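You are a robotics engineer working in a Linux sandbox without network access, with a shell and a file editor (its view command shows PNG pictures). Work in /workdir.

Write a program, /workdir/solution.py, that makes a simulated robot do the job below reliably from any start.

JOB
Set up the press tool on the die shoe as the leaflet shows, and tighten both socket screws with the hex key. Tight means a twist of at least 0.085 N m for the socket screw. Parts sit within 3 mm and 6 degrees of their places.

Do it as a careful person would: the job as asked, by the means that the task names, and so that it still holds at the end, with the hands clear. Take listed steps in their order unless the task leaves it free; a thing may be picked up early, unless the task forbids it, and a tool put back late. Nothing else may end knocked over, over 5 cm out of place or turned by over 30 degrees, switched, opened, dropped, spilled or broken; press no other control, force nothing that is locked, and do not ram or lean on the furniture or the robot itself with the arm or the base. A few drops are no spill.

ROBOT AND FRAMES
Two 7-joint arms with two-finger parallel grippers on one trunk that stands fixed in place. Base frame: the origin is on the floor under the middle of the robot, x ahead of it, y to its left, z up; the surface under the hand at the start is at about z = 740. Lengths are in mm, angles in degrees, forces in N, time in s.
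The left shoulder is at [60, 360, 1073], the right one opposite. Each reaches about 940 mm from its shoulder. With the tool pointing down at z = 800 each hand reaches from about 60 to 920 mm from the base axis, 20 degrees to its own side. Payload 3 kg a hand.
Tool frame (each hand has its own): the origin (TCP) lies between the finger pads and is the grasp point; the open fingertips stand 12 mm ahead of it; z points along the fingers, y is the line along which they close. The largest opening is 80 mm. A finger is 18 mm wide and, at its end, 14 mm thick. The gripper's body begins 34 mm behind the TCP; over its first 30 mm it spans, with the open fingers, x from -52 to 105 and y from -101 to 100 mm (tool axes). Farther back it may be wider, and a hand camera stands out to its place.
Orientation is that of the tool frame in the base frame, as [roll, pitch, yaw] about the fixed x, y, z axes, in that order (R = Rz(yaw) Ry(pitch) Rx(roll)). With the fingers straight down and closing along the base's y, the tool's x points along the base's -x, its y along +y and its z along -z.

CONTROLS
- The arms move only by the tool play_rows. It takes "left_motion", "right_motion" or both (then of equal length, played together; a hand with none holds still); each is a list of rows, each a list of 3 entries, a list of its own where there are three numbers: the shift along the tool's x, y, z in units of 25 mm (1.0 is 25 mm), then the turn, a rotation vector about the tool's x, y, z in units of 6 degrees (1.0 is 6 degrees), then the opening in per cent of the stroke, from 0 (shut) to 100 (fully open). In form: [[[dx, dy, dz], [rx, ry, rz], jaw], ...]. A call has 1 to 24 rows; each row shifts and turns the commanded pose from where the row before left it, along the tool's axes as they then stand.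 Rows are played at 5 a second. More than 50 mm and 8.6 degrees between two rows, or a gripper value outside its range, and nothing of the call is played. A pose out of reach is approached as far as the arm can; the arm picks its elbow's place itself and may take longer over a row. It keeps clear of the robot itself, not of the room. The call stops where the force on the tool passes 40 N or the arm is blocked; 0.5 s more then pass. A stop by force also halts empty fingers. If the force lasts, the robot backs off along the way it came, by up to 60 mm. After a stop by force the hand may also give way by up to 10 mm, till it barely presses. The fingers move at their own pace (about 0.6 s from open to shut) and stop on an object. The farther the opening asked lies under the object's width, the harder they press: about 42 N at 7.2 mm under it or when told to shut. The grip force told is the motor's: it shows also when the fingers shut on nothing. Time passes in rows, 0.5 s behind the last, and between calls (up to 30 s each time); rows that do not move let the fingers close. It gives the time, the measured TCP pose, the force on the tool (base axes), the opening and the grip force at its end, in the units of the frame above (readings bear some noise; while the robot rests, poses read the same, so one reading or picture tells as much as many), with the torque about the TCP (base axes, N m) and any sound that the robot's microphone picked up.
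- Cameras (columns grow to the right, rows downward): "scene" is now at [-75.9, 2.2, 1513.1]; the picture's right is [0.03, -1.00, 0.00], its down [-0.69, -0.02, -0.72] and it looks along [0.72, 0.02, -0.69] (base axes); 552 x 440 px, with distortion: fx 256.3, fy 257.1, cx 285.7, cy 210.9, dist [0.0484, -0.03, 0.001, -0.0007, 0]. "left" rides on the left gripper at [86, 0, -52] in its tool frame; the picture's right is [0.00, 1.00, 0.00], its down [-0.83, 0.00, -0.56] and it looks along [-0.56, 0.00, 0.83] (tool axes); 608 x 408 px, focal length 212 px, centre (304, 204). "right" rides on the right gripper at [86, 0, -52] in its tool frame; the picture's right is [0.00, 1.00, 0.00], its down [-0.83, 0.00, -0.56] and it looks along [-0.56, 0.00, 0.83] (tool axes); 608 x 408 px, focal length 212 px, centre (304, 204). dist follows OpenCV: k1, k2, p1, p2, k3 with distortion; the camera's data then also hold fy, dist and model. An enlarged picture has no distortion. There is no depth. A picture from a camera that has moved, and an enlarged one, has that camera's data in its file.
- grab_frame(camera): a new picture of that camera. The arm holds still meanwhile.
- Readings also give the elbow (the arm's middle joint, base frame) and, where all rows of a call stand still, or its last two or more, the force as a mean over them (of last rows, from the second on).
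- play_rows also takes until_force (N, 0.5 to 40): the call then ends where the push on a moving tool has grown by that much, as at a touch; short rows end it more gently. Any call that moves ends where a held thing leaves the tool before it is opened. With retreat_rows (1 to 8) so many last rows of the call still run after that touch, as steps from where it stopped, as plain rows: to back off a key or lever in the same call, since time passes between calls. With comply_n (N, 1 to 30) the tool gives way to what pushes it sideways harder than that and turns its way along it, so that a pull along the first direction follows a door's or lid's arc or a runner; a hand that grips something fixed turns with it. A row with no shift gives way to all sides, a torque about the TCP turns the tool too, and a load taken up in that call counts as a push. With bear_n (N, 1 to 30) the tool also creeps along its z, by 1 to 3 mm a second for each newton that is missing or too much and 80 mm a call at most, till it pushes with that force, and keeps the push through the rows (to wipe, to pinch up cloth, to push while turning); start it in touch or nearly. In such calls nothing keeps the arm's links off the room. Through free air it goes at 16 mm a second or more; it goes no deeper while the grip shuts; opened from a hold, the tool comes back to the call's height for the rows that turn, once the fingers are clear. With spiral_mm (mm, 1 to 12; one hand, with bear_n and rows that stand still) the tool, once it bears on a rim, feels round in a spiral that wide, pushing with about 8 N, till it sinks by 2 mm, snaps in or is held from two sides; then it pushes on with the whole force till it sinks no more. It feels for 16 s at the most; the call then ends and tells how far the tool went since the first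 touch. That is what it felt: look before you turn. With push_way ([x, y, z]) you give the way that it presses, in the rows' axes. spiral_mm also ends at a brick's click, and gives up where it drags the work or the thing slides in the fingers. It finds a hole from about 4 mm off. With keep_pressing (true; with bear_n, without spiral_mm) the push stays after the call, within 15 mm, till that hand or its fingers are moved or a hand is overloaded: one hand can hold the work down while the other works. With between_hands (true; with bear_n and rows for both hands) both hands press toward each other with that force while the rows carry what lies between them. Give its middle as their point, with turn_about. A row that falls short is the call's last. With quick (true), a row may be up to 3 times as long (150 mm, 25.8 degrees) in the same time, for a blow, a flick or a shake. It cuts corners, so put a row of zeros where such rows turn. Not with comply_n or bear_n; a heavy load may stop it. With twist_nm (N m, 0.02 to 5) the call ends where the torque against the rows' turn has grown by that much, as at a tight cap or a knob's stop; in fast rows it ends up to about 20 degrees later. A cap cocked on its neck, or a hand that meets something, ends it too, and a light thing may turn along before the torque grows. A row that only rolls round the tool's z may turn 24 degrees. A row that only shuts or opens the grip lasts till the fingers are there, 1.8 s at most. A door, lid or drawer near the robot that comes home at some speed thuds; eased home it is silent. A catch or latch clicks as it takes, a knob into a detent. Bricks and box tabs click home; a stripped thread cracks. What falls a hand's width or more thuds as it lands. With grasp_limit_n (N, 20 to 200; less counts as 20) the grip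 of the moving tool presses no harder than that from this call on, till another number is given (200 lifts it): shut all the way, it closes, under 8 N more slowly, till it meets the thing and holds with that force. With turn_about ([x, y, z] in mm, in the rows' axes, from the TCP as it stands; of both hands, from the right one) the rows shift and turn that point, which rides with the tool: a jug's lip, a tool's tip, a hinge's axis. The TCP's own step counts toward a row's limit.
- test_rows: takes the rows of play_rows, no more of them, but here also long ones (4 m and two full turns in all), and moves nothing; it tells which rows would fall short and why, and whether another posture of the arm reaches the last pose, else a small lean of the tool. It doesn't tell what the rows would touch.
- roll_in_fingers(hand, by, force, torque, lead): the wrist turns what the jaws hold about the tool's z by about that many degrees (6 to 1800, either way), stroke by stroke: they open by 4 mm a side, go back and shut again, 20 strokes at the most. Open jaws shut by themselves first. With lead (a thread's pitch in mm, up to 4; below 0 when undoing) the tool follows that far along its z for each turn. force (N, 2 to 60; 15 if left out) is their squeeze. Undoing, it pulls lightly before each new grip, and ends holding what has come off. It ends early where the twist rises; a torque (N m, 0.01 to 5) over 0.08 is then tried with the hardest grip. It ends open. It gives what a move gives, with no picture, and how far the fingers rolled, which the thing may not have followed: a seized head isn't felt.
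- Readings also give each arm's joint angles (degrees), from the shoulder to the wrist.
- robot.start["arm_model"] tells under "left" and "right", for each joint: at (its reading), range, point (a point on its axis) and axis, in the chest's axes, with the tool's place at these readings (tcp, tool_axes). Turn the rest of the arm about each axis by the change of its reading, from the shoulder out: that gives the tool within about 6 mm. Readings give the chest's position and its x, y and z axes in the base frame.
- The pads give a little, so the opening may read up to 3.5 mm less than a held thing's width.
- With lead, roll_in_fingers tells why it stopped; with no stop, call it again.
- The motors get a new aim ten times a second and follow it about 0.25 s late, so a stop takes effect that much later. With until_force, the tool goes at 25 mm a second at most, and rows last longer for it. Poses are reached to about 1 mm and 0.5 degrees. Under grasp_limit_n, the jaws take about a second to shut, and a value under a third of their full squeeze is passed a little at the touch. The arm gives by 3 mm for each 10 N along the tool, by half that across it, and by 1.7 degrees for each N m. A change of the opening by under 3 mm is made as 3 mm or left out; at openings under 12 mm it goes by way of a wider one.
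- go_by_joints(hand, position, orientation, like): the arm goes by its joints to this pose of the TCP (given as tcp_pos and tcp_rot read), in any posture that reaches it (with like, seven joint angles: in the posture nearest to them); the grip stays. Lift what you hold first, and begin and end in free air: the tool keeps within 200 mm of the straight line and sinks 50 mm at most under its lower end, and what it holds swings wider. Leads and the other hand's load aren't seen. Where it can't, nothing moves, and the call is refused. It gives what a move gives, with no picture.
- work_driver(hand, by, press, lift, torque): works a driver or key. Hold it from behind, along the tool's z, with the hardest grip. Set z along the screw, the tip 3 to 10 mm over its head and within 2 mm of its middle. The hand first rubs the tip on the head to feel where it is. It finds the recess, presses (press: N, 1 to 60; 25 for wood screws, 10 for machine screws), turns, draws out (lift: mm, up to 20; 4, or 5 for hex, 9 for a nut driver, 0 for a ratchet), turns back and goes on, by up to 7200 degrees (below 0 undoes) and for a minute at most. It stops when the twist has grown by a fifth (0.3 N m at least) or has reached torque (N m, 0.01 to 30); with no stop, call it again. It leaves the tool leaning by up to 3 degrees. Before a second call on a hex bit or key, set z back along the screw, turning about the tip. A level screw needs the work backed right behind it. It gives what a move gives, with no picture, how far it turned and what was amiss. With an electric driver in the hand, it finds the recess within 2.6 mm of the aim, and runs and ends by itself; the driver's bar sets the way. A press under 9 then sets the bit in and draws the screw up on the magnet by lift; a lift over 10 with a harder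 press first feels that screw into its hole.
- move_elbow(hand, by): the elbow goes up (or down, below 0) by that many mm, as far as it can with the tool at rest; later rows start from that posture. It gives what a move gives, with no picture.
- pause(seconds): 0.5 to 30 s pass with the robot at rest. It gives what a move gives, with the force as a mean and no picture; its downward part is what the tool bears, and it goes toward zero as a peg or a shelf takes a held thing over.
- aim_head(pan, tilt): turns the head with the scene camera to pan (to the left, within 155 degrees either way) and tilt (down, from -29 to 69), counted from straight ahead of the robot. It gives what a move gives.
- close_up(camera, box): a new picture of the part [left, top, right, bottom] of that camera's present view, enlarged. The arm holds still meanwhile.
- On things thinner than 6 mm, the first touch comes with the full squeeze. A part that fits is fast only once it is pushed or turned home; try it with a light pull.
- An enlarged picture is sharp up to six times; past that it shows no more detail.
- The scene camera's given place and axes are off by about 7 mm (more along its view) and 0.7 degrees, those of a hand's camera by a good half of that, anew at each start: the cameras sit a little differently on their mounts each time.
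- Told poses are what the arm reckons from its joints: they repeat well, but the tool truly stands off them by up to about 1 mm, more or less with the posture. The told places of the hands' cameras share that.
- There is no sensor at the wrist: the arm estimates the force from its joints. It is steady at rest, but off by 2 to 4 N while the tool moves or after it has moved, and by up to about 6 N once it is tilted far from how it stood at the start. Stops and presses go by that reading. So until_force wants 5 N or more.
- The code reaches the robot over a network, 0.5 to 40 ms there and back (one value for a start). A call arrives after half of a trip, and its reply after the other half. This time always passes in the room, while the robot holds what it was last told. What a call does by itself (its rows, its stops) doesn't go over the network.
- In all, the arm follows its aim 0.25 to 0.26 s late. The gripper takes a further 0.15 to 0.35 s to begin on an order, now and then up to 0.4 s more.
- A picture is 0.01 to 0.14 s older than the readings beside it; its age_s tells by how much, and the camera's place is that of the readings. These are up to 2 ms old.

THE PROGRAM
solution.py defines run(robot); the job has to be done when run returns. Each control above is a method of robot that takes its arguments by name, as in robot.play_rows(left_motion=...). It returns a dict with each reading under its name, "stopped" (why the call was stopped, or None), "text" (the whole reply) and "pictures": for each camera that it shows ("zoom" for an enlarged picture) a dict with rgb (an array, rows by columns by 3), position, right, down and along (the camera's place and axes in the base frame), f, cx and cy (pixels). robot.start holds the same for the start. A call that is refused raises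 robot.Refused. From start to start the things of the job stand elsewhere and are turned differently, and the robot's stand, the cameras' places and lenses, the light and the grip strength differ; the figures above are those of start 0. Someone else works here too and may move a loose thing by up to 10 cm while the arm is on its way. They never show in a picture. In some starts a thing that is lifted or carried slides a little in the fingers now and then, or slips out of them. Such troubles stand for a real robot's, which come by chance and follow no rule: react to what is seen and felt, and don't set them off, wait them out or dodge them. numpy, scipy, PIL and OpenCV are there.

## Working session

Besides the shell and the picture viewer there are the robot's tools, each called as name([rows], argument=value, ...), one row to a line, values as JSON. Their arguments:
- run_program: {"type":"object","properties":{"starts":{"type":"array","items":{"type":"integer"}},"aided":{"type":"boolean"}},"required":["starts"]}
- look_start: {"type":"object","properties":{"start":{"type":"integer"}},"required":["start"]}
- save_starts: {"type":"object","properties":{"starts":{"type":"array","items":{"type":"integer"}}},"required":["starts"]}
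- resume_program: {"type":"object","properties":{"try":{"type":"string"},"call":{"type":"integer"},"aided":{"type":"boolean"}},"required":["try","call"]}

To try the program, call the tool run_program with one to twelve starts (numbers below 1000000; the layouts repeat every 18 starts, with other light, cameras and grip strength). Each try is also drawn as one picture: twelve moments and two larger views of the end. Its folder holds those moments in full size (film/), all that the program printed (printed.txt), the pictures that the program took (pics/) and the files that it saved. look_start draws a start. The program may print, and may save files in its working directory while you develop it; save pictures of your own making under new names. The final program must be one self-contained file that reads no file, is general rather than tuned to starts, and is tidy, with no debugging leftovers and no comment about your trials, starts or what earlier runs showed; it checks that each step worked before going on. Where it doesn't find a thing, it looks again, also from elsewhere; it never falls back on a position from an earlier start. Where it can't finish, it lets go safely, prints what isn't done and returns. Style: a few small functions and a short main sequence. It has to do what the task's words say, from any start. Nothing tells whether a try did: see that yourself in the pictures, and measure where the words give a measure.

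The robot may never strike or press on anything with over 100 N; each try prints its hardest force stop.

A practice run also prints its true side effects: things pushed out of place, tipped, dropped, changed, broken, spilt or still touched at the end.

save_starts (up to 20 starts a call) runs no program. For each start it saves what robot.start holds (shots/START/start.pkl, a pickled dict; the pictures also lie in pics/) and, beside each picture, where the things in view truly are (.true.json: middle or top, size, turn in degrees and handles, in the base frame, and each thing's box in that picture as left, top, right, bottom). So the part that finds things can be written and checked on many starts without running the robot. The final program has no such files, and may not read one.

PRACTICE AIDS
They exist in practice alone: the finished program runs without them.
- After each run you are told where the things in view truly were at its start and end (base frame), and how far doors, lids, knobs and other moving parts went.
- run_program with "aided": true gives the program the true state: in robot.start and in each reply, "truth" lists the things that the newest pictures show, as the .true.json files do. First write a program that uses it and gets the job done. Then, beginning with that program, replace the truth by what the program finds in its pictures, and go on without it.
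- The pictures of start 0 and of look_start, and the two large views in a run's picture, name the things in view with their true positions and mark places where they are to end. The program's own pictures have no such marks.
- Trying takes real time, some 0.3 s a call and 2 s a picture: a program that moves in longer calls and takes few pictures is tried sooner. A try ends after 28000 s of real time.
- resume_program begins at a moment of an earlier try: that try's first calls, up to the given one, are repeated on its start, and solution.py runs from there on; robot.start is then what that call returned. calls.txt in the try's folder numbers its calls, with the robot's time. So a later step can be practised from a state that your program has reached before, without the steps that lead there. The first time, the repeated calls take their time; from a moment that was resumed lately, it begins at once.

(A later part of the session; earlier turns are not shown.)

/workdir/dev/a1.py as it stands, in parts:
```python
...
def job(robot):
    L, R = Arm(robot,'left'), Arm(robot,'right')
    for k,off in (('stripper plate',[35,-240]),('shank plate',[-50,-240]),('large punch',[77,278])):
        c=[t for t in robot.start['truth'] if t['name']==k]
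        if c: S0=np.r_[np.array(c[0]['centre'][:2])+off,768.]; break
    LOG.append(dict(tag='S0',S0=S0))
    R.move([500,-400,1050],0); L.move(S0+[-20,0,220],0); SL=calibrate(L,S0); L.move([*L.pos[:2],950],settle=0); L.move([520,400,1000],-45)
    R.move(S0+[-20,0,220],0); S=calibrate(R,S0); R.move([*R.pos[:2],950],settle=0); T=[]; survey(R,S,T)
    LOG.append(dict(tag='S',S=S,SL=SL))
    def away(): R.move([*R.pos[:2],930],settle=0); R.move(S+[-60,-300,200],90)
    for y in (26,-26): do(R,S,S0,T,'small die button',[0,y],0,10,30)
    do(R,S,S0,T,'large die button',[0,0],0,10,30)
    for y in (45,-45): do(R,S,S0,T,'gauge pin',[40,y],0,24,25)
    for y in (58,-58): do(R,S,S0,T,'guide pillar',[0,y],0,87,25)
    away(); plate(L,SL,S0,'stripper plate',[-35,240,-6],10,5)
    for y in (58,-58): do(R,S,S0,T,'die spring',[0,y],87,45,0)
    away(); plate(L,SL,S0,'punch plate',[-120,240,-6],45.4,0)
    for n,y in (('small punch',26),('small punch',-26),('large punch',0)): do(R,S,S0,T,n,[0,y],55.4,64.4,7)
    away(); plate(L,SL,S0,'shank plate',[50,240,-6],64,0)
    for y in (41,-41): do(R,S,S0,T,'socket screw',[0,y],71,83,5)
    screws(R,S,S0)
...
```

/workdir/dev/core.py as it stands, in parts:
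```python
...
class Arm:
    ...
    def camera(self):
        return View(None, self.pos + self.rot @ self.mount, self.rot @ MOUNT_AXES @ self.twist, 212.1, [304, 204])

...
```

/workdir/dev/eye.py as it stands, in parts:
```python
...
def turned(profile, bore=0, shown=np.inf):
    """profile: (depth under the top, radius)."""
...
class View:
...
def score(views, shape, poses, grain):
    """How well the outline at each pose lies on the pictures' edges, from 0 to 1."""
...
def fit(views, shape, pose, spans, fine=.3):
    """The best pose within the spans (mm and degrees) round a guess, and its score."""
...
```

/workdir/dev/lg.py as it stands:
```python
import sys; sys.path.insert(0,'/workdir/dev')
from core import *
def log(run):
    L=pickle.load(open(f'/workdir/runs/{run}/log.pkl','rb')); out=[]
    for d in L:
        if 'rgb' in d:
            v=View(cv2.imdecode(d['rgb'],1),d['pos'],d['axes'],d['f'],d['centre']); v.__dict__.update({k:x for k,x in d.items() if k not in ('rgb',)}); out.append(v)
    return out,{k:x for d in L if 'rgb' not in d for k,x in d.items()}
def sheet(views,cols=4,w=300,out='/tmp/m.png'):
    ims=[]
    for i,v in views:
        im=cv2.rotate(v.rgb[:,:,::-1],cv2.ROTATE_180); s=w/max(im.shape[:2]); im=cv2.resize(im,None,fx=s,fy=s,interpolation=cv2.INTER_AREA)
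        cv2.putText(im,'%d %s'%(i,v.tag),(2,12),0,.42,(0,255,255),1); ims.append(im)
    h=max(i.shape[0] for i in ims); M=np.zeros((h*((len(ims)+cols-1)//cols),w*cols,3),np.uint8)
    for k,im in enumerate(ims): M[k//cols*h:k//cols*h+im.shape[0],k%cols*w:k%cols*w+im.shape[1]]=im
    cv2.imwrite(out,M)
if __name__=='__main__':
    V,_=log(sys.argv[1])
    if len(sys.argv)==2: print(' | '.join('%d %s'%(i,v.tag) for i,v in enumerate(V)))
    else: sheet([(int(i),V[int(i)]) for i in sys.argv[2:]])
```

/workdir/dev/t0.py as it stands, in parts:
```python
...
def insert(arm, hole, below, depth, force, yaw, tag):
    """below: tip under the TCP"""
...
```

View /tmp/m.png

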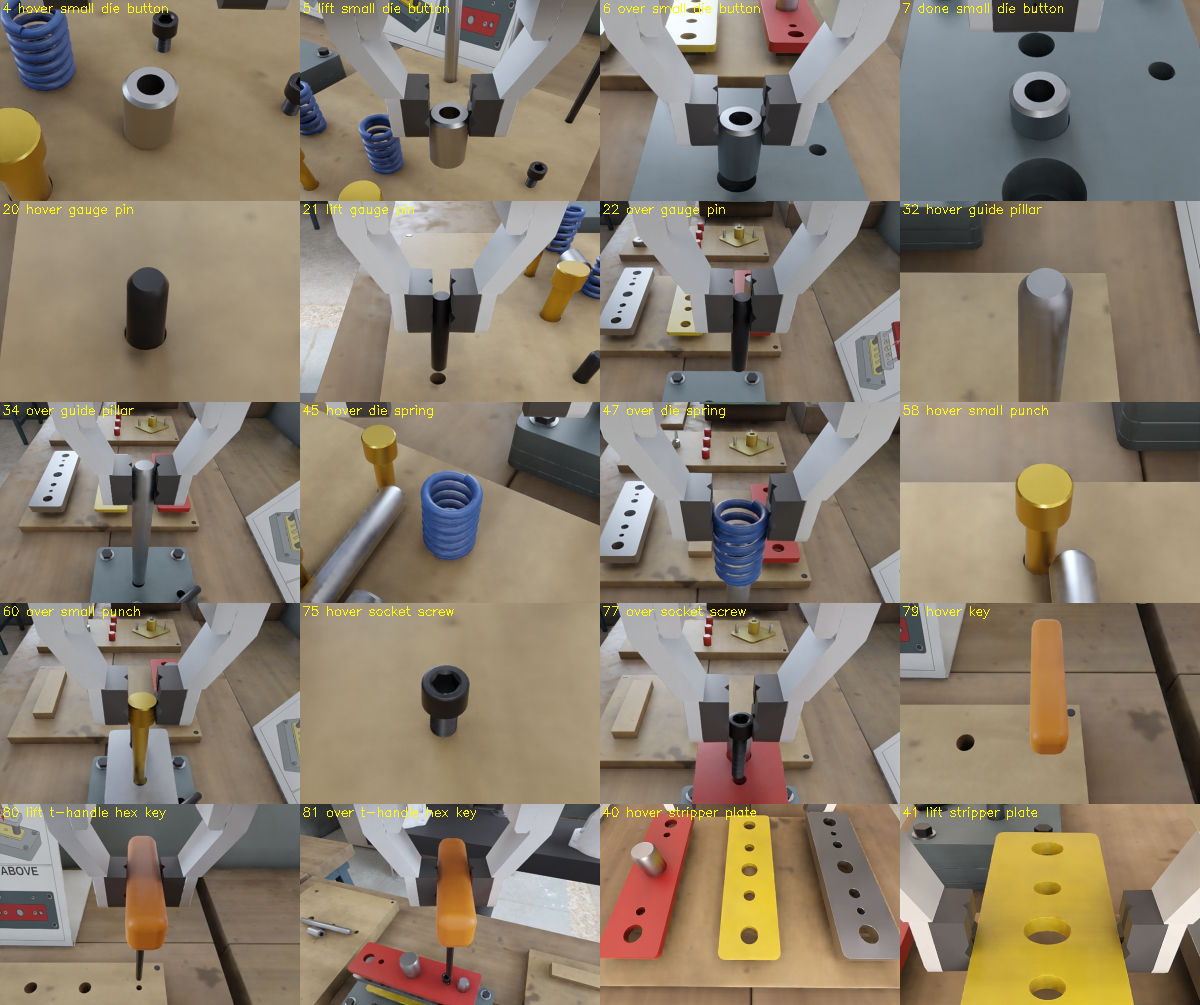

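```bash
cd /workdir; cat > dev/prof.py <<'E'
import sys; sys.path.insert(0,'/workdir/dev')
import lg, eye
from eye import *
from scipy.optimize import minimize
np.set_printoptions(precision=2,suppress=True,linewidth=200)
def conv(v):
    w=View(v.rgb,v.pos,v.axes,v.f,v.centre); w.tag,w.tp,w.tR,w.truth=v.tag,v.tp,v.tR,v.truth; return w
A=[conv(v) for r in ('020_start2','020_start3') for v in lg.log(r)[0]]
M={'gauge pin':(lambda x:turned([(0,x[0]),(x[1],x[2]),(38,x[2])],0,17),[2.6,3,4],783),
'guide pillar':(lambda x:turned([(0,x[0]),(x[1],x[2]),(110,x[2])],0,30),[4,5,6],855),
'small die button':(lambda x:turned([(0,x[0]),(x[1],x[2]),(24,x[2])],x[3]),[7.3,1.2,8.5,4],790),
'large die button':(lambda x:turned([(0,x[0]),(x[1],x[2]),(24,x[2])],x[3]),[9.8,1.2,11,6],790),
'small punch':(lambda x:turned([(0,x[0]),(x[1],x[2]),(x[3],x[2]),(x[3],x[4]),(52,x[4])],0,31),[6,.5,6.5,9,4],797),
'large punch':(lambda x:turned([(0,x[0]),(x[1],x[2]),(x[3],x[2]),(x[3],x[4]),(52,x[4])],0,31),[8.5,.5,9,9,6],797),
'socket screw':(lambda x:turned([(0,x[0]),(x[1],x[2]),(x[3],x[2]),(x[3],x[4]),(30,x[4])],x[5],15),[4.5,.5,5,6,3,2.7],781),
'die spring':(lambda x:turned([(0,x[0]),(x[2],x[0])],x[1]),[10.5,7.5,30],796)}
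from scipy.optimize import differential_evolution
if __name__=='__main__':
  for k,(f,x0,top) in M.items():
    for v in [v for v in A if v.tag=='hover '+k][:3]:
        sh=f(x0); p,sc=fit([v],sh,np.r_[v.tp[:2],top-sh.length/2,0,90],[4,4,0,0,0],.15)
        def cost(x):
            s=f(x[2:]); return -score([v],s,np.r_[p[:2]+x[:2],top-s.length/2,0,90][None],.15)[0]
        b=[(-.7,.7)]*2+[(max(.1,a-d),a+d) for a,d in zip(x0,[.8,2,.4,.8,.4,.4])]
        r=differential_evolution(cost,b,seed=0,maxiter=40,popsize=10,polish=False)
        print(k,'%.2f>%.2f'%(sc,-r.fun),p[:2]-v.tp[:2],r.x)
E
python3 dev/prof.py; python3 dev/lg.py 020_start2 21 33 45 | head; python3 - <<'E'
import sys; sys.path.insert(0,'/workdir/dev')
import lg
V,_=lg.log('020_start2'); lg.sheet([(i,V[i]) for i in (21,76,59,46)],cols=2,w=608)
E
```

```text
gauge pin 0.48>0.64 [0.16 0.32] [-0.05 -0.53  3.03  1.13  3.97]
gauge pin 0.49>0.66 [0.86 1.88] [-0.03 -0.48  3.    2.04  3.96]
gauge pin 0.49>0.67 [-0.29  0.43] [-0.   -0.6   3.02  2.05  3.96]
guide pillar 0.41>0.60 [0.47 0.18] [-0.   -0.26  4.21  3.54  6.  ]
guide pillar 0.40>0.58 [-0.32 -0.73] [-0.03 -0.23  4.21  3.01  6.  ]
small die button 0.59>0.63 [ 0.26 -0.01] [0.05 0.04 7.34 1.36 8.5  4.14]
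small die button 0.61>0.71 [-0.12  0.6 ] [0.01 0.07 7.35 1.27 8.54 4.18]
small die button 0.69>0.72 [ 0.55 -1.48] [-0.01  0.03  7.32  1.23  8.49  4.06]
large die button 0.55>0.69 [ 0.56 -0.26] [-0.01  0.03  9.84  1.25 11.05  6.65]
large die button 0.49>0.64 [ 0.44 -0.13] [ 0.02  0.02  9.78  1.26 11.04  6.55]
small punch 0.65>0.67 [0.68 0.22] [0.   0.05 6.02 0.55 6.52 9.07 3.97]
small punch 0.59>0.61 [-1.25  0.71] [-0.02  0.02  6.01  0.61  6.51  9.05  3.85]
large punch 0.62>0.64 [-0.38 -0.07] [0.01 0.04 8.53 0.59 9.03 9.1  6.09]
socket screw 0.46>0.61 [-0.29  0.12] [-0.04 -0.22  4.82  0.11  4.84  5.78  3.    2.69]
die spring 0.57>0.59 [ 0.89 -1.92] [ 0.03 -0.07 10.5   7.37 29.75]
die spring 0.56>0.58 [-0.05 -0.29] [ 0.03 -0.08 10.5   7.43 29.63]
```

View /tmp/m.png

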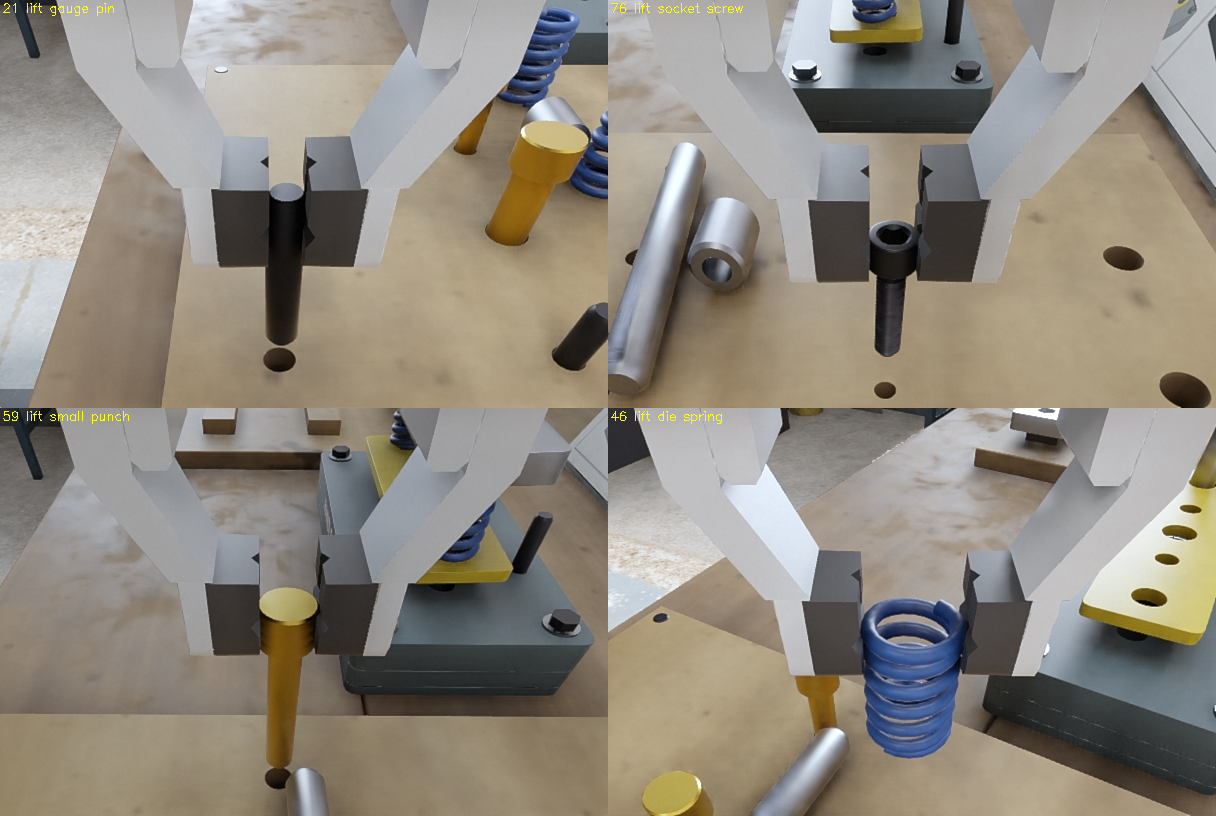

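```bash
cd /workdir
cat > dev/p1_eye.py <<'E'
"""Sets up the press tool on the die shoe in the leaflet's order and tightens its screws with the hex key.

Lengths are in mm, angles in degrees. A pose is (x, y, z of a thing's middle, yaw, pitch of its long axis).
"""
from collections import namedtuple

import cv2
import numpy as np
from scipy import ndimage
from scipy.optimize import least_squares
from scipy.spatial.transform import Rotation

UP = np.array([0., 0., 1.])
BENCH = 740.
# Colours against the picture's median: log red/green, log blue/green, log green.
TINTS = {'wood': (0, 0, 0), 'shade': (0, 0, -.5), 'steel': (-.13, .23, .1), 'black': (-.1, .2, -1.1),
         'blue': (-.41, .58, -.2), 'gold': (0, -.55, .25), 'orange': (.25, -.32, 0), 'red': (.69, .15, -.55)}


class Trouble(Exception):
    """A step went wrong."""


def turn(vector):
    return Rotation.from_rotvec(vector, degrees=True).as_matrix()


def down(yaw=0., tilt=0.):
    """The tool's axes with the fingers down and the camera toward -x, tilted camera down, then yawed."""
    return turn([0, 0, yaw]) @ turn([0, -tilt, 0]) @ np.diag([-1., 1., -1.])


def axis_of(pose):
    yaw, pitch = np.radians(pose[..., 3]), np.radians(pose[..., 4])
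    return np.stack([np.cos(pitch) * np.cos(yaw), np.cos(pitch) * np.sin(yaw), np.sin(pitch)], -1)


# ---- Outlines: rows of edge point (along, across, facing), its tangent, and the end from which it shows (0: any)

Shape = namedtuple('Shape', 'length width height round edges')


def columns(*values):
    return np.stack(np.broadcast_arrays(*values), 1).astype(np.float32)


def circle(radius):
    angles = np.linspace(0, 2 * np.pi, int(2 * radius) * 2 + 4, endpoint=False) + .1
    return radius * np.cos(angles), radius * np.sin(angles), -np.sin(angles), np.cos(angles)


def turned(profile, bore=0):
    """A round part from its profile of (depth under the top, radius)."""
    length, edges = profile[-1][0], []
    for (d0, r0), (d1, r1) in zip(profile, profile[1:]):
        depths = np.arange(d0 + .75, d1, max(1.5, length / 40))
        radii = np.interp(depths, [d0, d1], [r0, r1])
        edges += [columns(length / 2 - depths, side * radii, 0, 1, side * (r0 - r1) / (d1 - d0), 0, 0)
                  for side in (-1, 1) if d1 - d0 > 1.5]
    rims = {depth: max(r for d, r in profile if d == depth) for depth, _ in profile}
    for depth, radius, outer in [(d, r, True) for d, r in rims.items()] + [(0, bore, False), (length, bore, False)]:
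        y, z, ty, tz = circle(radius)
        rim = columns(length / 2 - depth, y, z, 0, ty, tz, np.where((z > 0) & outer, 0, 1 if depth < 2 else -1))
        edges.append(rim[(radius > 0) & ((z > 0) | (depth < 2) | (depth == length))])
    return Shape(length, 2 * max(rims.values()), length, True, np.vstack(edges))


def plate(length, width, height, holes):
    """The top face of a plate with holes at (along, across, radius)."""
    edges = []
    for along, across, radius in holes:
        x, y, tx, ty = circle(radius)
        edges.append(columns(along + x, across + y, height / 2, tx, ty, 0, 0))
    for side in -1, 1:
        edges.append(columns(np.arange(5 - length / 2, length / 2 - 4, 6), side * width / 2, height / 2, 1, 0, 0, 0))
        edges.append(columns(side * length / 2, np.arange(5 - width / 2, width / 2 - 4, 3), height / 2, 0, 1, 0, 0))
    return Shape(length, width, height, False, np.vstack(edges))


def above(shape, depth):
    """What shows of an upright round part that stands so deep in a hole."""
    return shape._replace(edges=shape.edges[shape.edges[:, 0] > depth - shape.length / 2])


# ---- Seeing

class View:
    """A picture with its camera."""

    def __init__(self, rgb, pos, axes, f, centre):
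        self.rgb, self.pos, self.axes, self.f, self.centre, self.cache = rgb, pos, axes, f, np.array(centre), {}

    def project(self, points):
        q = (np.asarray(points) - self.pos) @ self.axes
        return self.centre + self.f * q[..., :2] / np.maximum(q[..., 2:], 1.)

    def edges(self, shrink):
        """Each pixel's edge direction as a doubled angle, weighted by how clear the edge is, and a layer of ones."""
        if shrink not in self.cache:
            image = np.log(self.rgb + 20., dtype=np.float32)
            image = cv2.resize(image, None, fx=1 / shrink, fy=1 / shrink, interpolation=cv2.INTER_AREA)
            image = cv2.GaussianBlur(image, (0, 0), .8)
            slope = (cv2.Sobel(image, -1, 1, 0) + 1j * cv2.Sobel(image, -1, 0, 1)) / 8
            field = (slope ** 2).sum(2) / (ndimage.maximum_filter((abs(slope) ** 2).sum(2), 3) + FLOOR ** 2)
            self.cache[shrink] = np.dstack([field.real, field.imag, np.ones(field.shape)]).astype(np.float32)
        return self.cache[shrink]

    def mask(self, tints):
        """The pixels that have one of the tints, and a layer of ones."""
        if 'labels' not in self.cache:
            image = (cv2.GaussianBlur(self.rgb, (0, 0), .8) + 8.) / (np.median(self.rgb, (0, 1)) + 8.)
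            red, green, blue = np.log(image, dtype=np.float32).transpose(2, 0, 1)
            gaps = [(red - green - r) ** 2 + (blue - green - b) ** 2 + .09 * (green - g) ** 2 for r, b, g in TINTS.values()]
            self.cache['labels'] = np.argmin(gaps, 0)
        mask = np.isin(self.cache['labels'], [list(TINTS).index(tint) for tint in tints.split()])
        return np.dstack([mask, np.ones(mask.shape)]).astype(np.float32)

FLOOR = .04

def lookup(image, pixels):
    return cv2.remap(image, (pixels - .5).astype(np.float32), None, cv2.INTER_LINEAR)


def score(views, shape, poses, grain):
    """How well the outline lies on the pictures' edges at each of the poses, from 0 to 1."""
    total = seen = wanted = 0
    along = axis_of(poses)
    for view in views:
        eye = view.pos - poses[:, :3]
        across = np.cross(eye if shape.round else UP, along)
        across /= np.linalg.norm(across, axis=1, keepdims=True) + 1e-9
        frame = (np.stack([along, across, np.cross(along, across)], 1) @ view.axes).astype(np.float32)
        points = shape.edges[:, :3] @ frame - (eye @ view.axes).astype(np.float32)[:, None]
        tangents = shape.edges[:, 3:6] @ frame
        rays = points[..., :2] / np.maximum(points[..., 2:], 1)
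        tx, ty = (tangents[..., i] - rays[..., i] * tangents[..., 2] for i in (0, 1))
        shrink = 2 ** max(0, round(2 * np.log2(grain * view.f / np.linalg.norm(eye.mean(0)))) / 2)
        field = lookup(view.edges(shrink), (rays * view.f + view.centre) / shrink)
        match = (field[..., 0] * (ty * ty - tx * tx) - field[..., 1] * 2 * tx * ty) / (tx * tx + ty * ty + 1e-9)
        shown = shape.edges[:, 6] * (eye * along).sum(1, keepdims=True) >= 0
        total, seen, wanted = total + (match * shown).sum(1), seen + (field[..., 2] * shown).sum(1), wanted + shown.sum(1)
    return total / np.maximum(seen, .6 * wanted)


def fit(views, shape, guess, spans, fine=.15):
    """The best pose within the spans round a guess, searched from coarse to fine, and its score."""
    random = np.random.default_rng(0)
    spans = np.array(spans, float)
    per_mm = np.r_[1, 1, 1, [115 / shape.length] * 2] * (spans > 0)
    coarse = np.clip(shape.width / 12, 1.2, 2.5)
    count = int(np.clip(np.prod(2 * spans[spans > 0] / per_mm[spans > 0] / coarse + 1), 200, 100000))
    poses = guess + random.uniform(-1, 1, (count, 5)) * spans
    for step in np.geomspace(coarse, fine / 4, 10):
        scores = np.concatenate([score(views, shape, poses[i:i + 2000], max(step, fine)) for i in range(0, len(poses), 2000)])
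        best = poses[np.argsort(-scores)[:12]]
        poses = np.vstack([best, np.repeat(best, 4 * np.count_nonzero(spans), 0)])
        poses[12:] += random.normal(0, .7 * step, poses[12:].shape) * per_mm
    return best[0], scores.max()


def blobs(views, tints, centre, half, heights, size, count):
    """The places that show the tints in all views while their surroundings don't."""
    x, y, z = np.meshgrid(*(np.arange(c - h, c + h, 1.5) for c, h in zip(centre, half)), heights, indexing='ij')
    points = np.stack([x, y, z], -1)
    hits = sum(lookup(view.mask(tints), view.project(points.reshape(len(x), -1, 3))) for view in views)
    share = (hits[..., 0] / np.maximum(hits[..., 1], min(2, len(views)))).reshape(x.shape) ** 2
    blob = ndimage.gaussian_filter(share, (size / 6, size / 6, 0)) - ndimage.gaussian_filter(share, (size / 1.5, size / 1.5, 0))
    peaks = (blob == ndimage.maximum_filter(blob, (int(size), int(size), 9))) & (blob > .05)
    return points[peaks][np.argsort(-blob[peaks])[:count]]


# ---- The parts. hold: how much of the top the fingers take; sunk: how deep it stands in its holder; mouth and foot:
# the heights over the shoe where its foot meets its guide and where it ends; hole: that guide's radius

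Part = namedtuple('Part', 'name tints shape hold sunk mouth foot hole')
SMALL_BUTTON = Part('small die button', 'steel black', turned([(0, 7.3), (1.25, 8.5), (24, 8.5)], 4.1), 7.5, 0, 0, -14, 8.7)
LARGE_BUTTON = Part('large die button', 'steel black', turned([(0, 9.8), (1.25, 11), (24, 11)], 6.6), 7.5, 0, 0, -14, 11.2)
PIN = Part('gauge pin', 'black', turned([(0, 3), (2, 4), (38, 4)]), 12, 21, 0, -14, 4.2)
PILLAR = Part('guide pillar', 'steel', turned([(0, 4.2), (3.3, 6), (110, 6)]), 18, 21, 0, -23, 6.15)
SPRING = Part('die spring', 'blue', turned([(0, 10.5), (29.7, 10.5)], 7.4), 9, 0, 87, 15, 0)
SMALL_PUNCH = Part('small punch', 'gold', turned([(0, 6.5), (9, 6.5), (9, 4), (52, 4)]), 8, 21, 55.4, 12.4, 4.3)
LARGE_PUNCH = Part('large punch', 'gold', turned([(0, 9), (9, 9), (9, 6.3), (52, 6.3)]), 8, 21, 55.4, 12.4, 6.8)
SCREW = Part('socket screw', 'black', turned([(0, 4.85), (6, 4.85), (6, 3), (30, 3)], 2.7), 7, 15, 71, 54.5, 3.3)
GUIDE_HOLES = [(58, 0, 6.8), (-58, 0, 6.8)]
PUNCH_HOLES = [(26, 0, 4.3), (0, 0, 6.8), (-26, 0, 4.3)]
STRIPPER = Part('stripper plate', 'gold', plate(148, 44, 5, GUIDE_HOLES + PUNCH_HOLES), 7, 0, 87, 10, 0)
PUNCH_PLATE = Part('punch plate', 'steel', plate(148, 44, 10, GUIDE_HOLES + PUNCH_HOLES), 12, 0, 87, 45.4, 0)
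SHANK_PLATE = Part('shank plate', 'red', plate(148, 44, 7, GUIDE_HOLES + [(41, 0, 3.3), (-41, 0, 3.3)]), 9, 0, 87, 64.4, 0)
HANDLE = Part('hex key', 'orange gold', turned([(0, 8.3), (70, 8.3)]), 17, 0, 0, 0, 0)
SHOE_HOLES = np.array([(58, 0, 6.15), (26, 0, 8.7), (0, 0, 11.2), (-26, 0, 8.7), (-58, 0, 6.15), (45, -40, 4.2), (-45, -40, 4.2)])
SHOE = plate(180, 120, 0, SHOE_HOLES)
E
cat > dev/off.py <<'E'
import sys,time; sys.path.insert(0,'/workdir/dev')
import lg, sv, p1_eye as E
from p1_eye import *
np.set_printoptions(precision=2,suppress=True,linewidth=220)
def conv(v):
    w=View(v.rgb,v.pos,v.axes,v.f,v.centre)
    for k in ('tag','tp','tR','truth'): setattr(w,k,getattr(v,k,None))
    return w
P={p.name:p for p in vars(E).values() if isinstance(p,Part)}
def draw(v,shape,pose,col=(0,255,0),im=None):
    im=np.ascontiguousarray(v.rgb[:,:,::-1]).copy() if im is None else im
    pose=np.array(pose,float); al=axis_of(pose); eye=v.pos-pose[:3]; ac=np.cross(eye if shape.round else UP,al); ac/=np.linalg.norm(ac)
    e=shape.edges[shape.edges[:,6]*(eye@al)>=0]
    for u in v.project(pose[:3]+e[:,:3]@np.stack([al,ac,np.cross(al,ac)])): cv2.circle(im,(int(u[0]),int(u[1])),1,col,-1)
    return im
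def tile(ims,cols=2,w=608,out='/tmp/m.png'):
    ims=[cv2.resize(i,None,fx=w/608,fy=w/608,interpolation=cv2.INTER_AREA) for i in ims]
    h=max(i.shape[0] for i in ims); w=max(i.shape[1] for i in ims); M=np.zeros((h*((len(ims)+cols-1)//cols),w*cols,3),np.uint8)
    for k,im in enumerate(ims): M[k//cols*h:k//cols*h+im.shape[0],k%cols*w:k%cols*w+im.shape[1]]=im
    cv2.imwrite(out,M)
E
cat > /tmp/e.py <<'E'
import sys; sys.path.insert(0,'/workdir/dev')
from off import *
ims=[]
for s in sv.STARTS:
    D=sv.get(s); v=conv(D['first'][0]); t=time.time()
    p,sc=fit([v],SHOE,[660,0,768,90,0],[200,220,0,4,0],.8); o='%d shoe %s %.2f %.1fs'%(s,(p-np.r_[D['S0'],90,0])[[0,1,3]],sc,time.time()-t)
    if s in (0,9): ims.append(draw(v,SHOE,p))
    V=[conv(v) for v in D['plates']]; t=time.time()
    for q in (STRIPPER,PUNCH_PLATE,SHANK_PLATE):
        r=[]
        for c in blobs(V,q.tints,(D['S0']+[-35,240,0])[:2],[170,135],[750,767],44,3):
            r.append(fit(V,q.shape,np.r_[c-[0,0,q.shape.height/2],90,0],[20,20,5,90,0],.5))
        r.sort(key=lambda x:-x[1]); o+=' | %s %s'%((r[0][0][:3]+[0,0,q.shape.height/2]-D['T'][q.name][0]).round(1),np.array([x[1] for x in r]))
        if s in (0,) and q is not PUNCH_PLATE: ims.append(draw(V[0],q.shape,r[0][0]))
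    print(o,'%.1fs'%(time.time()-t))
tile(ims)
E
python3 /tmp/e.py
```

```text
0 shoe [ 1.08  6.38 -0.06] 0.43 1.5s | [  0.8 -56.7   0.9] [0.27 0.27] | [ 0.4 58.7  0.7] [0.27 0.26 0.14] | [-1.  22.2  2.5] [0.22 0.21] 15.5s
2 shoe [ 1.74 -1.73  0.04] 0.39 1.5s | [ -0.5 -57.1  -0.9] [0.26 0.26] | [-0.6 59.1 -0.8] [0.32 0.31 0.16] | [  0.  -20.1  -1.4] [0.22 0.21] 14.8s
3 shoe [-0.21 -0.79 -0.05] 0.38 1.5s | [  0.2 -57.8   0.2] [0.27 0.26] | [-0.4 58.1  0.1] [0.27 0.25 0.13] | [ -1.3 -20.1   1.7] [0.22 0.22] 14.9s
5 shoe [ 0.41 -4.43 -0.09] 0.45 1.4s | [  0.6 -56.9   2.8] [0.28 0.27] | [-0.5 57.7  2.4] [0.29 0.28 0.12] | [-1.1 23.   3.1] [0.2  0.17] 14.8s
7 shoe [-2.57  1.24 -0.16] 0.37 1.5s | [  1.7 -58.4   0.2] [0.18 0.16] | [ 0.2 57.6  0. ] [0.16 0.15 0.12] | [  4.1 -18.6   0.2] [0.15 0.13] 14.6s
9 shoe [ 0.03 -3.23  0.15] 0.37 1.5s | [ -1.2 -58.7   0.3] [0.27 0.27] | [-0.6 57.7  0.5] [0.33 0.31 0.1 ] | [-0.8 19.2 -0.1] [0.24 0.23] 16.7s
12 shoe [-1.07 -0.8   0.92] 0.41 1.6s | [ 1.2 58.1 -3.9] [0.24 0.23] | [ 0.7 59.6 -2.6] [0.22 0.2  0.15] | [ 0.1 19.8 -4.1] [0.19 0.19] 14.8s
16 shoe [-4.94  2.67  0.31] 0.37 1.4s | [ -0.2 -58.   -0.5] [0.27] | [-1.3 57.8 -0.5] [0.34 0.24 0.1 ] | [ -0.4 -21.   -0.3] [0.22 0.21] 12.8s
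```

View /tmp/m.png

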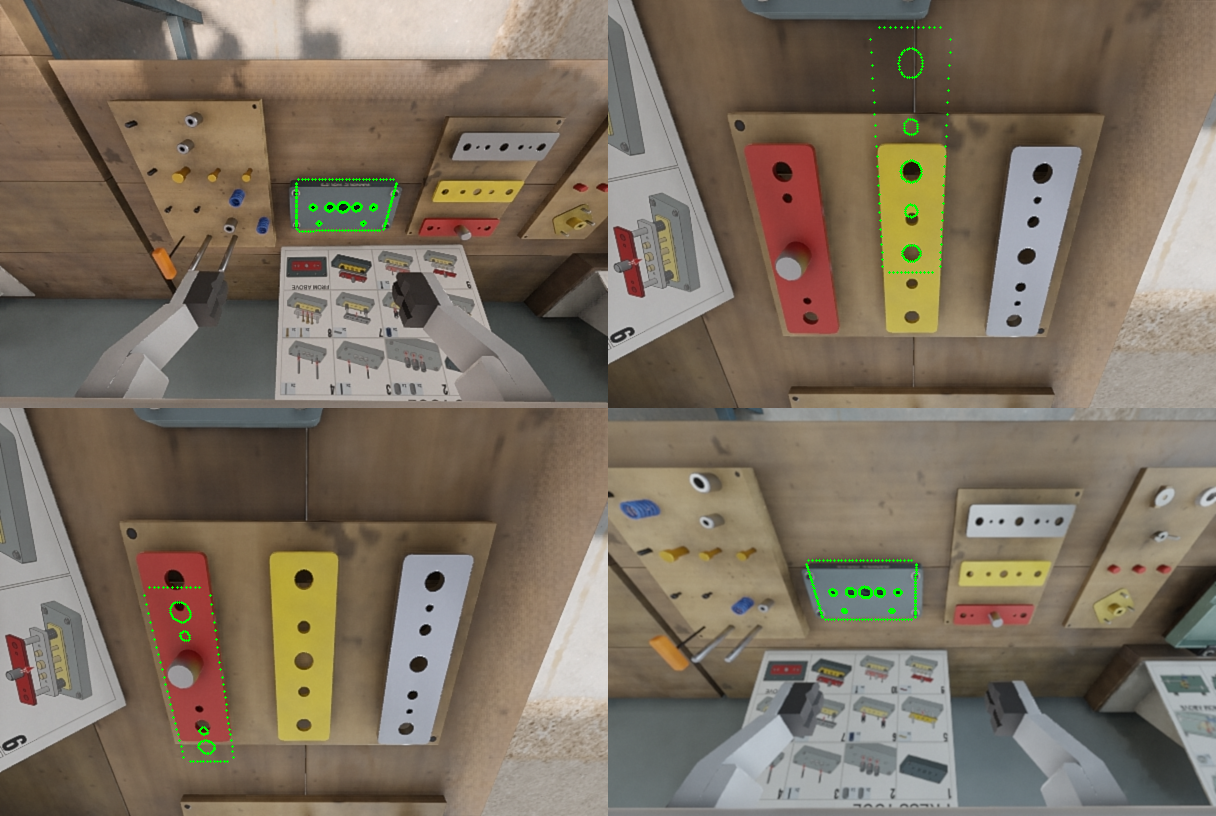

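```bash
cd /workdir; sed -i 's/np.clip(shape.width \/ 12, 1.2, 2.5)/np.clip(shape.width \/ 12, 1.2, 3.5)/; s/plate(180, 120, 0/plate(200, 120, 0/' dev/p1_eye.py
cat > /tmp/e.py <<'E'
import sys; sys.path.insert(0,'/workdir/dev')
from off import *
ims=[]
for s in sv.STARTS:
    D=sv.get(s); v=conv(D['first'][0]); t=time.time()
    p,sc=fit([v],SHOE,[660,0,768,90,0],[200,220,0,4,0],.8); o='%d shoe %s %.2f %.1fs'%(s,(p-np.r_[D['S0'],90,0])[[0,1,3]],sc,time.time()-t)
    V=[conv(v) for v in D['plates']]; t=time.time()
    for q in (STRIPPER,PUNCH_PLATE,SHANK_PLATE):
        r=[]; cs=blobs(V,q.tints,(D['S0']+[-35,240,0])[:2],[170,135],[750,767],130,3)
        for c in cs:
            r.append((*fit(V,q.shape,np.r_[c-[0,0,q.shape.height/2],90,0],[20,20,5,90,0],.5),c))
        r.sort(key=lambda x:-x[1]); o+=' | %s'%(r and '%s %s %s'%((r[0][2]-D['T'][q.name][0]).round(),(r[0][0][:3]+[0,0,q.shape.height/2]-D['T'][q.name][0]).round(1),np.array([x[1] for x in r])))
    print(o,'%.1fs'%(time.time()-t))
E
python3 /tmp/e.py
cat > /tmp/e2.py <<'E'
import sys; sys.path.insert(0,'/workdir/dev')
from off import *
D0=down(0)
for r in ('020_start2','020_start3'):
    L,I=lg.log(r); S=I['S']
    for i,v in enumerate(map(conv,L)):
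        k,_,n=v.tag.partition(' ')
        if k not in ('lift','over') or n not in P: continue
        q=P[n]; R=D0@v.tR.T; w=View(v.rgb,R@(v.pos-v.tp),R@v.axes,v.f,v.centre)
        z=q.hold-12-q.shape.height/2
        if q.shape.round:
            g=np.r_[0,0,z,0,90]; a,sa=fit([w],q.shape,g,[0,.5,3,0,0]); b,sb=fit([w],q.shape,g,[5,.5,6,0,8])
        else:
            g=np.r_[5*(q is STRIPPER)*1.,0,z,0,0]; a,sa=fit([w],q.shape,g,[2,.5,3,0,0]); b,sb=fit([w],q.shape,g,[5,.5,6,0,8])
        foot=lambda p:p[:3]-axis_of(p)*q.shape.length/2*q.shape.round
        print(r[-1],i,k,n[:12],'%.2f'%sa,(a-g)[:3],'%.2f'%sb,(foot(b)-foot(g)),'%.1f'%(b-g)[4])
E
python3 /tmp/e2.py
```

```text
0 shoe [ 0.98  6.38 -0.23] 0.49 1.1s | [ 1. -2.  0.] [0.4 1.4 0.9] [0.67] | [ 0.  2. -5.] [0.7 0.9 0.5] [0.62 0.12] | [ -3. -15.  -2.] [0.2 1.7 0.6] [0.63] 3.6s
2 shoe [ 1.81 -1.62 -0.15] 0.41 1.1s | [-0. -2.  0.] [-0.4  0.9 -0.9] [0.66] | [-1.  3. -5.] [-0.6  1.  -0.7] [0.72] | [ -3. -16.  -2.] [-0.1  0.6 -0.9] [0.65] 2.7s
3 shoe [-0.18 -0.75 -0.09] 0.41 1.1s | [-0. -3.  0.] [-0.3  0.4  0.3] [0.65] | [-1.  2. -5.] [0.1 0.  0.1] [0.58 0.11] | [ -3. -16.  -2.] [-0.1  0.8 -0.4] [0.6] 3.8s
5 shoe [ 0.35 -4.59 -0.03] 0.55 1.2s | [-0. -2.  0.] [-0.3  1.2  2.4] [0.68] | [-1.  2. -5.] [ 0.2 -0.4  2.2] [0.64] | [ -3. -15.  -2.] [-0.5  2.3  2.5] [0.65] 2.8s
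7 shoe [-2.53  1.22 -0.22] 0.45 1.0s | [ 1. -3.  0.] [ 0.4 -0.9  2.5] [0.36] | [-2.  3. -5.] [-0.8 -0.6  4.1] [0.36 0.1 ] | [  0. -21.  -2.] [ 1.8 -1.7  3.4] [0.31] 3.8s
9 shoe [-0.02 -3.83  0.26] 0.46 1.1s | [  4. -28. -17.] [-1.2 -2.6 -7. ] [0.24] | [-1.  2. -5.] [-1.  -0.2  0.4] [0.76] | [ -4. -18.  -2.] [-1.  -1.2 -0.1] [0.7] 2.7s
12 shoe [-1.15 -0.39  0.73] 0.56 1.1s | [  1.  -2. -17.] [ 0.1  0.  -4.1] [0.58] | [ 0.  3. -5.] [-0.2  1.6 -3.8] [0.48 0.15] | [  2. -16. -19.] [ 0.1 -1.5 -4.5] [0.5] 3.7s
16 shoe [-4.91  2.71  0.27] 0.48 1.0s | [  2. -36. -17.] [ -0.3 -27.   -5. ] [0.19] | [-2.  9. -5.] [-0.8 -0.3 -0.5] [0.76 0.13] | [ -3. -20.  -2.] [-0.1 -0.3 -0.5] [0.68] 3.9s
2 5 lift small die bu 0.46 [ 0.    0.36 -0.25] 0.55 [ 2.15  0.27 -0.98] 2.2
2 6 over small die bu 0.47 [ 0.    0.32 -0.14] 0.54 [ 1.84  0.22 -0.69] 2.0
2 9 lift small die bu 0.50 [0.   0.23 0.48] 0.57 [ 1.74  0.12 -0.14] 1.7
2 10 over small die bu 0.10 [0.   0.63 1.53] 0.17 [-1.16  0.31 -0.86] 13.7
2 17 lift large die bu 0.51 [ 0.    0.3  -0.08] 0.52 [ 2.    0.2  -1.07] 1.1
2 18 over large die bu 0.49 [ 0.    0.38 -0.18] 0.50 [ 1.59  0.28 -0.98] 0.8
2 21 lift gauge pin 0.33 [0.   0.14 2.75] 0.48 [ 6.97 -0.4  -5.85] 4.0
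2 22 over gauge pin 0.30 [ 0.    0.01 -0.15] 0.39 [ 4.06  0.01 -3.41] -1.8
2 25 lift gauge pin 0.35 [ 0.    0.36 -0.71] 0.49 [ 3.64  0.11 -3.54] -1.1
2 26 over gauge pin 0.33 [ 0.    0.09 -4.1 ] 0.43 [ 3.94  0.03 -8.31] 9.9
2 33 lift guide pillar 0.52 [ 0.    0.02 -0.01] 0.57 [ 1.16 -0.08 -0.72] -0.1
2 34 over guide pillar 0.50 [ 0.   0.2 -0.5] 0.56 [ 0.96  0.19 -0.49] 0.5
2 37 lift guide pillar 0.49 [0.   0.17 0.43] 0.52 [ 3.25  0.06 -0.39] 0.9
2 38 over guide pillar 0.47 [0.   0.24 0.44] 0.47 [-1.18  0.2  -0.68] -1.6
2 41 lift stripper pla 0.39 [-0.36 -0.18 -0.34] 0.39 [-0.35 -0.19 -0.32] -0.0
2 42 over stripper pla 0.38 [-0.83 -0.16  0.06] 0.38 [ 0.34 -0.39 -0.71] 0.3
2 46 lift die spring 0.38 [ 0.    0.12 -1.3 ] 0.41 [ 3.34  0.14 -1.79] 9.5
2 47 over die spring 0.38 [ 0.    0.16 -1.37] 0.47 [ 1.82  0.25 -0.8 ] 5.5
2 50 lift die spring 0.39 [ 0.    0.14 -1.63] 0.47 [ 2.    0.21 -0.97] 5.5
2 51 over die spring 0.40 [ 0.    0.28 -1.03] 0.46 [ 1.94  0.47 -1.93] -3.8
2 54 lift punch plate 0.52 [-0.39 -0.08 -0.15] 0.52 [-0.29 -0.08 -0.19] 0.0
2 55 over punch plate 0.53 [-0.49 -0.12 -0.07] 0.53 [-0.51 -0.12 -0.06] -0.0
2 59 lift small punch 0.44 [0.   0.63 0.1 ] 0.58 [ 3.28  0.28 -2.04] -0.6
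2 60 over small punch 0.33 [ 0.   -0.21  0.03] 0.43 [ 2.14 -0.2  -4.58] -5.2
2 63 lift small punch 0.47 [ 0.    0.37 -0.13] 0.62 [ 3.16  0.07 -2.56] -1.5
2 64 over small punch 0.31 [ 0.    0.41 -1.03] 0.47 [ 6.97 -0.17 -4.66] 1.1
2 67 lift large punch 0.45 [ 0.   -0.04  0.11] 0.55 [ 1.96  0.03 -1.47] -1.0
2 68 over large punch 0.41 [0.   0.1  0.63] 0.48 [ 4.02 -0.17 -1.32] 2.2
2 71 lift shank plate 0.18 [ 4.4  -0.2  -0.86] 0.21 [ 4.12 -0.35  0.18] -1.1
2 72 over shank plate 0.21 [ 8.42 -0.23 -0.16] 0.28 [ 3.96 -0.46  0.43] -1.0
2 76 lift socket screw 0.46 [ 0.    0.46 -0.98] 0.57 [ 2.81  0.27 -2.63] 1.0
2 77 over socket screw 0.43 [ 0.    0.4  -1.03] 0.52 [ 3.52  0.13 -3.53] 0.2
3 5 lift small die bu 0.41 [ 0.   -0.01  0.02] 0.45 [ 2.36 -0.12 -0.98] 1.6
3 6 over small die bu 0.43 [ 0.   -0.01  0.01] 0.52 [ 1.98  0.02 -0.82] 1.4
3 9 lift small die bu 0.46 [ 0.    0.06 -0.72] 0.53 [ 2.06  0.02 -1.37] 2.1
3 10 over small die bu 0.41 [ 0.    0.01 -0.86] 0.50 [ 1.72  0.02 -1.33] 2.1
3 13 lift large die bu 0.43 [ 0.   -0.07 -0.04] 0.51 [ 2.75  0.04 -1.27] 1.7
3 14 over large die bu 0.42 [ 0.    0.08 -0.16] 0.48 [ 2.08  0.07 -1.06] 1.3
3 17 lift gauge pin 0.33 [ 0.   -0.1   2.61] 0.50 [ 6.59  0.06 -4.52] 7.0
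3 18 over gauge pin 0.36 [ 0.   -0.18  2.64] 0.50 [ 6.    0.06 -4.53] -2.3
```

```bash
cd /workdir; cat > /tmp/e.py <<'E'
import sys; sys.path.insert(0,'/workdir/dev')
from off import *
C=np.array([(60,110,150),(30,55,75),(200,200,200),(0,0,0),(255,60,0),(0,255,255),(0,140,255),(0,0,255)],np.uint8)
ims=[]
for s in (9,16):
    D=sv.get(s)
    for v in map(conv,D['plates']): v.mask('red'); ims+=[v.rgb[:,:,::-1],C[v.cache['labels']]]
tile(ims,4,320)
E
python3 /tmp/e.py
```

```text
(no output)
```

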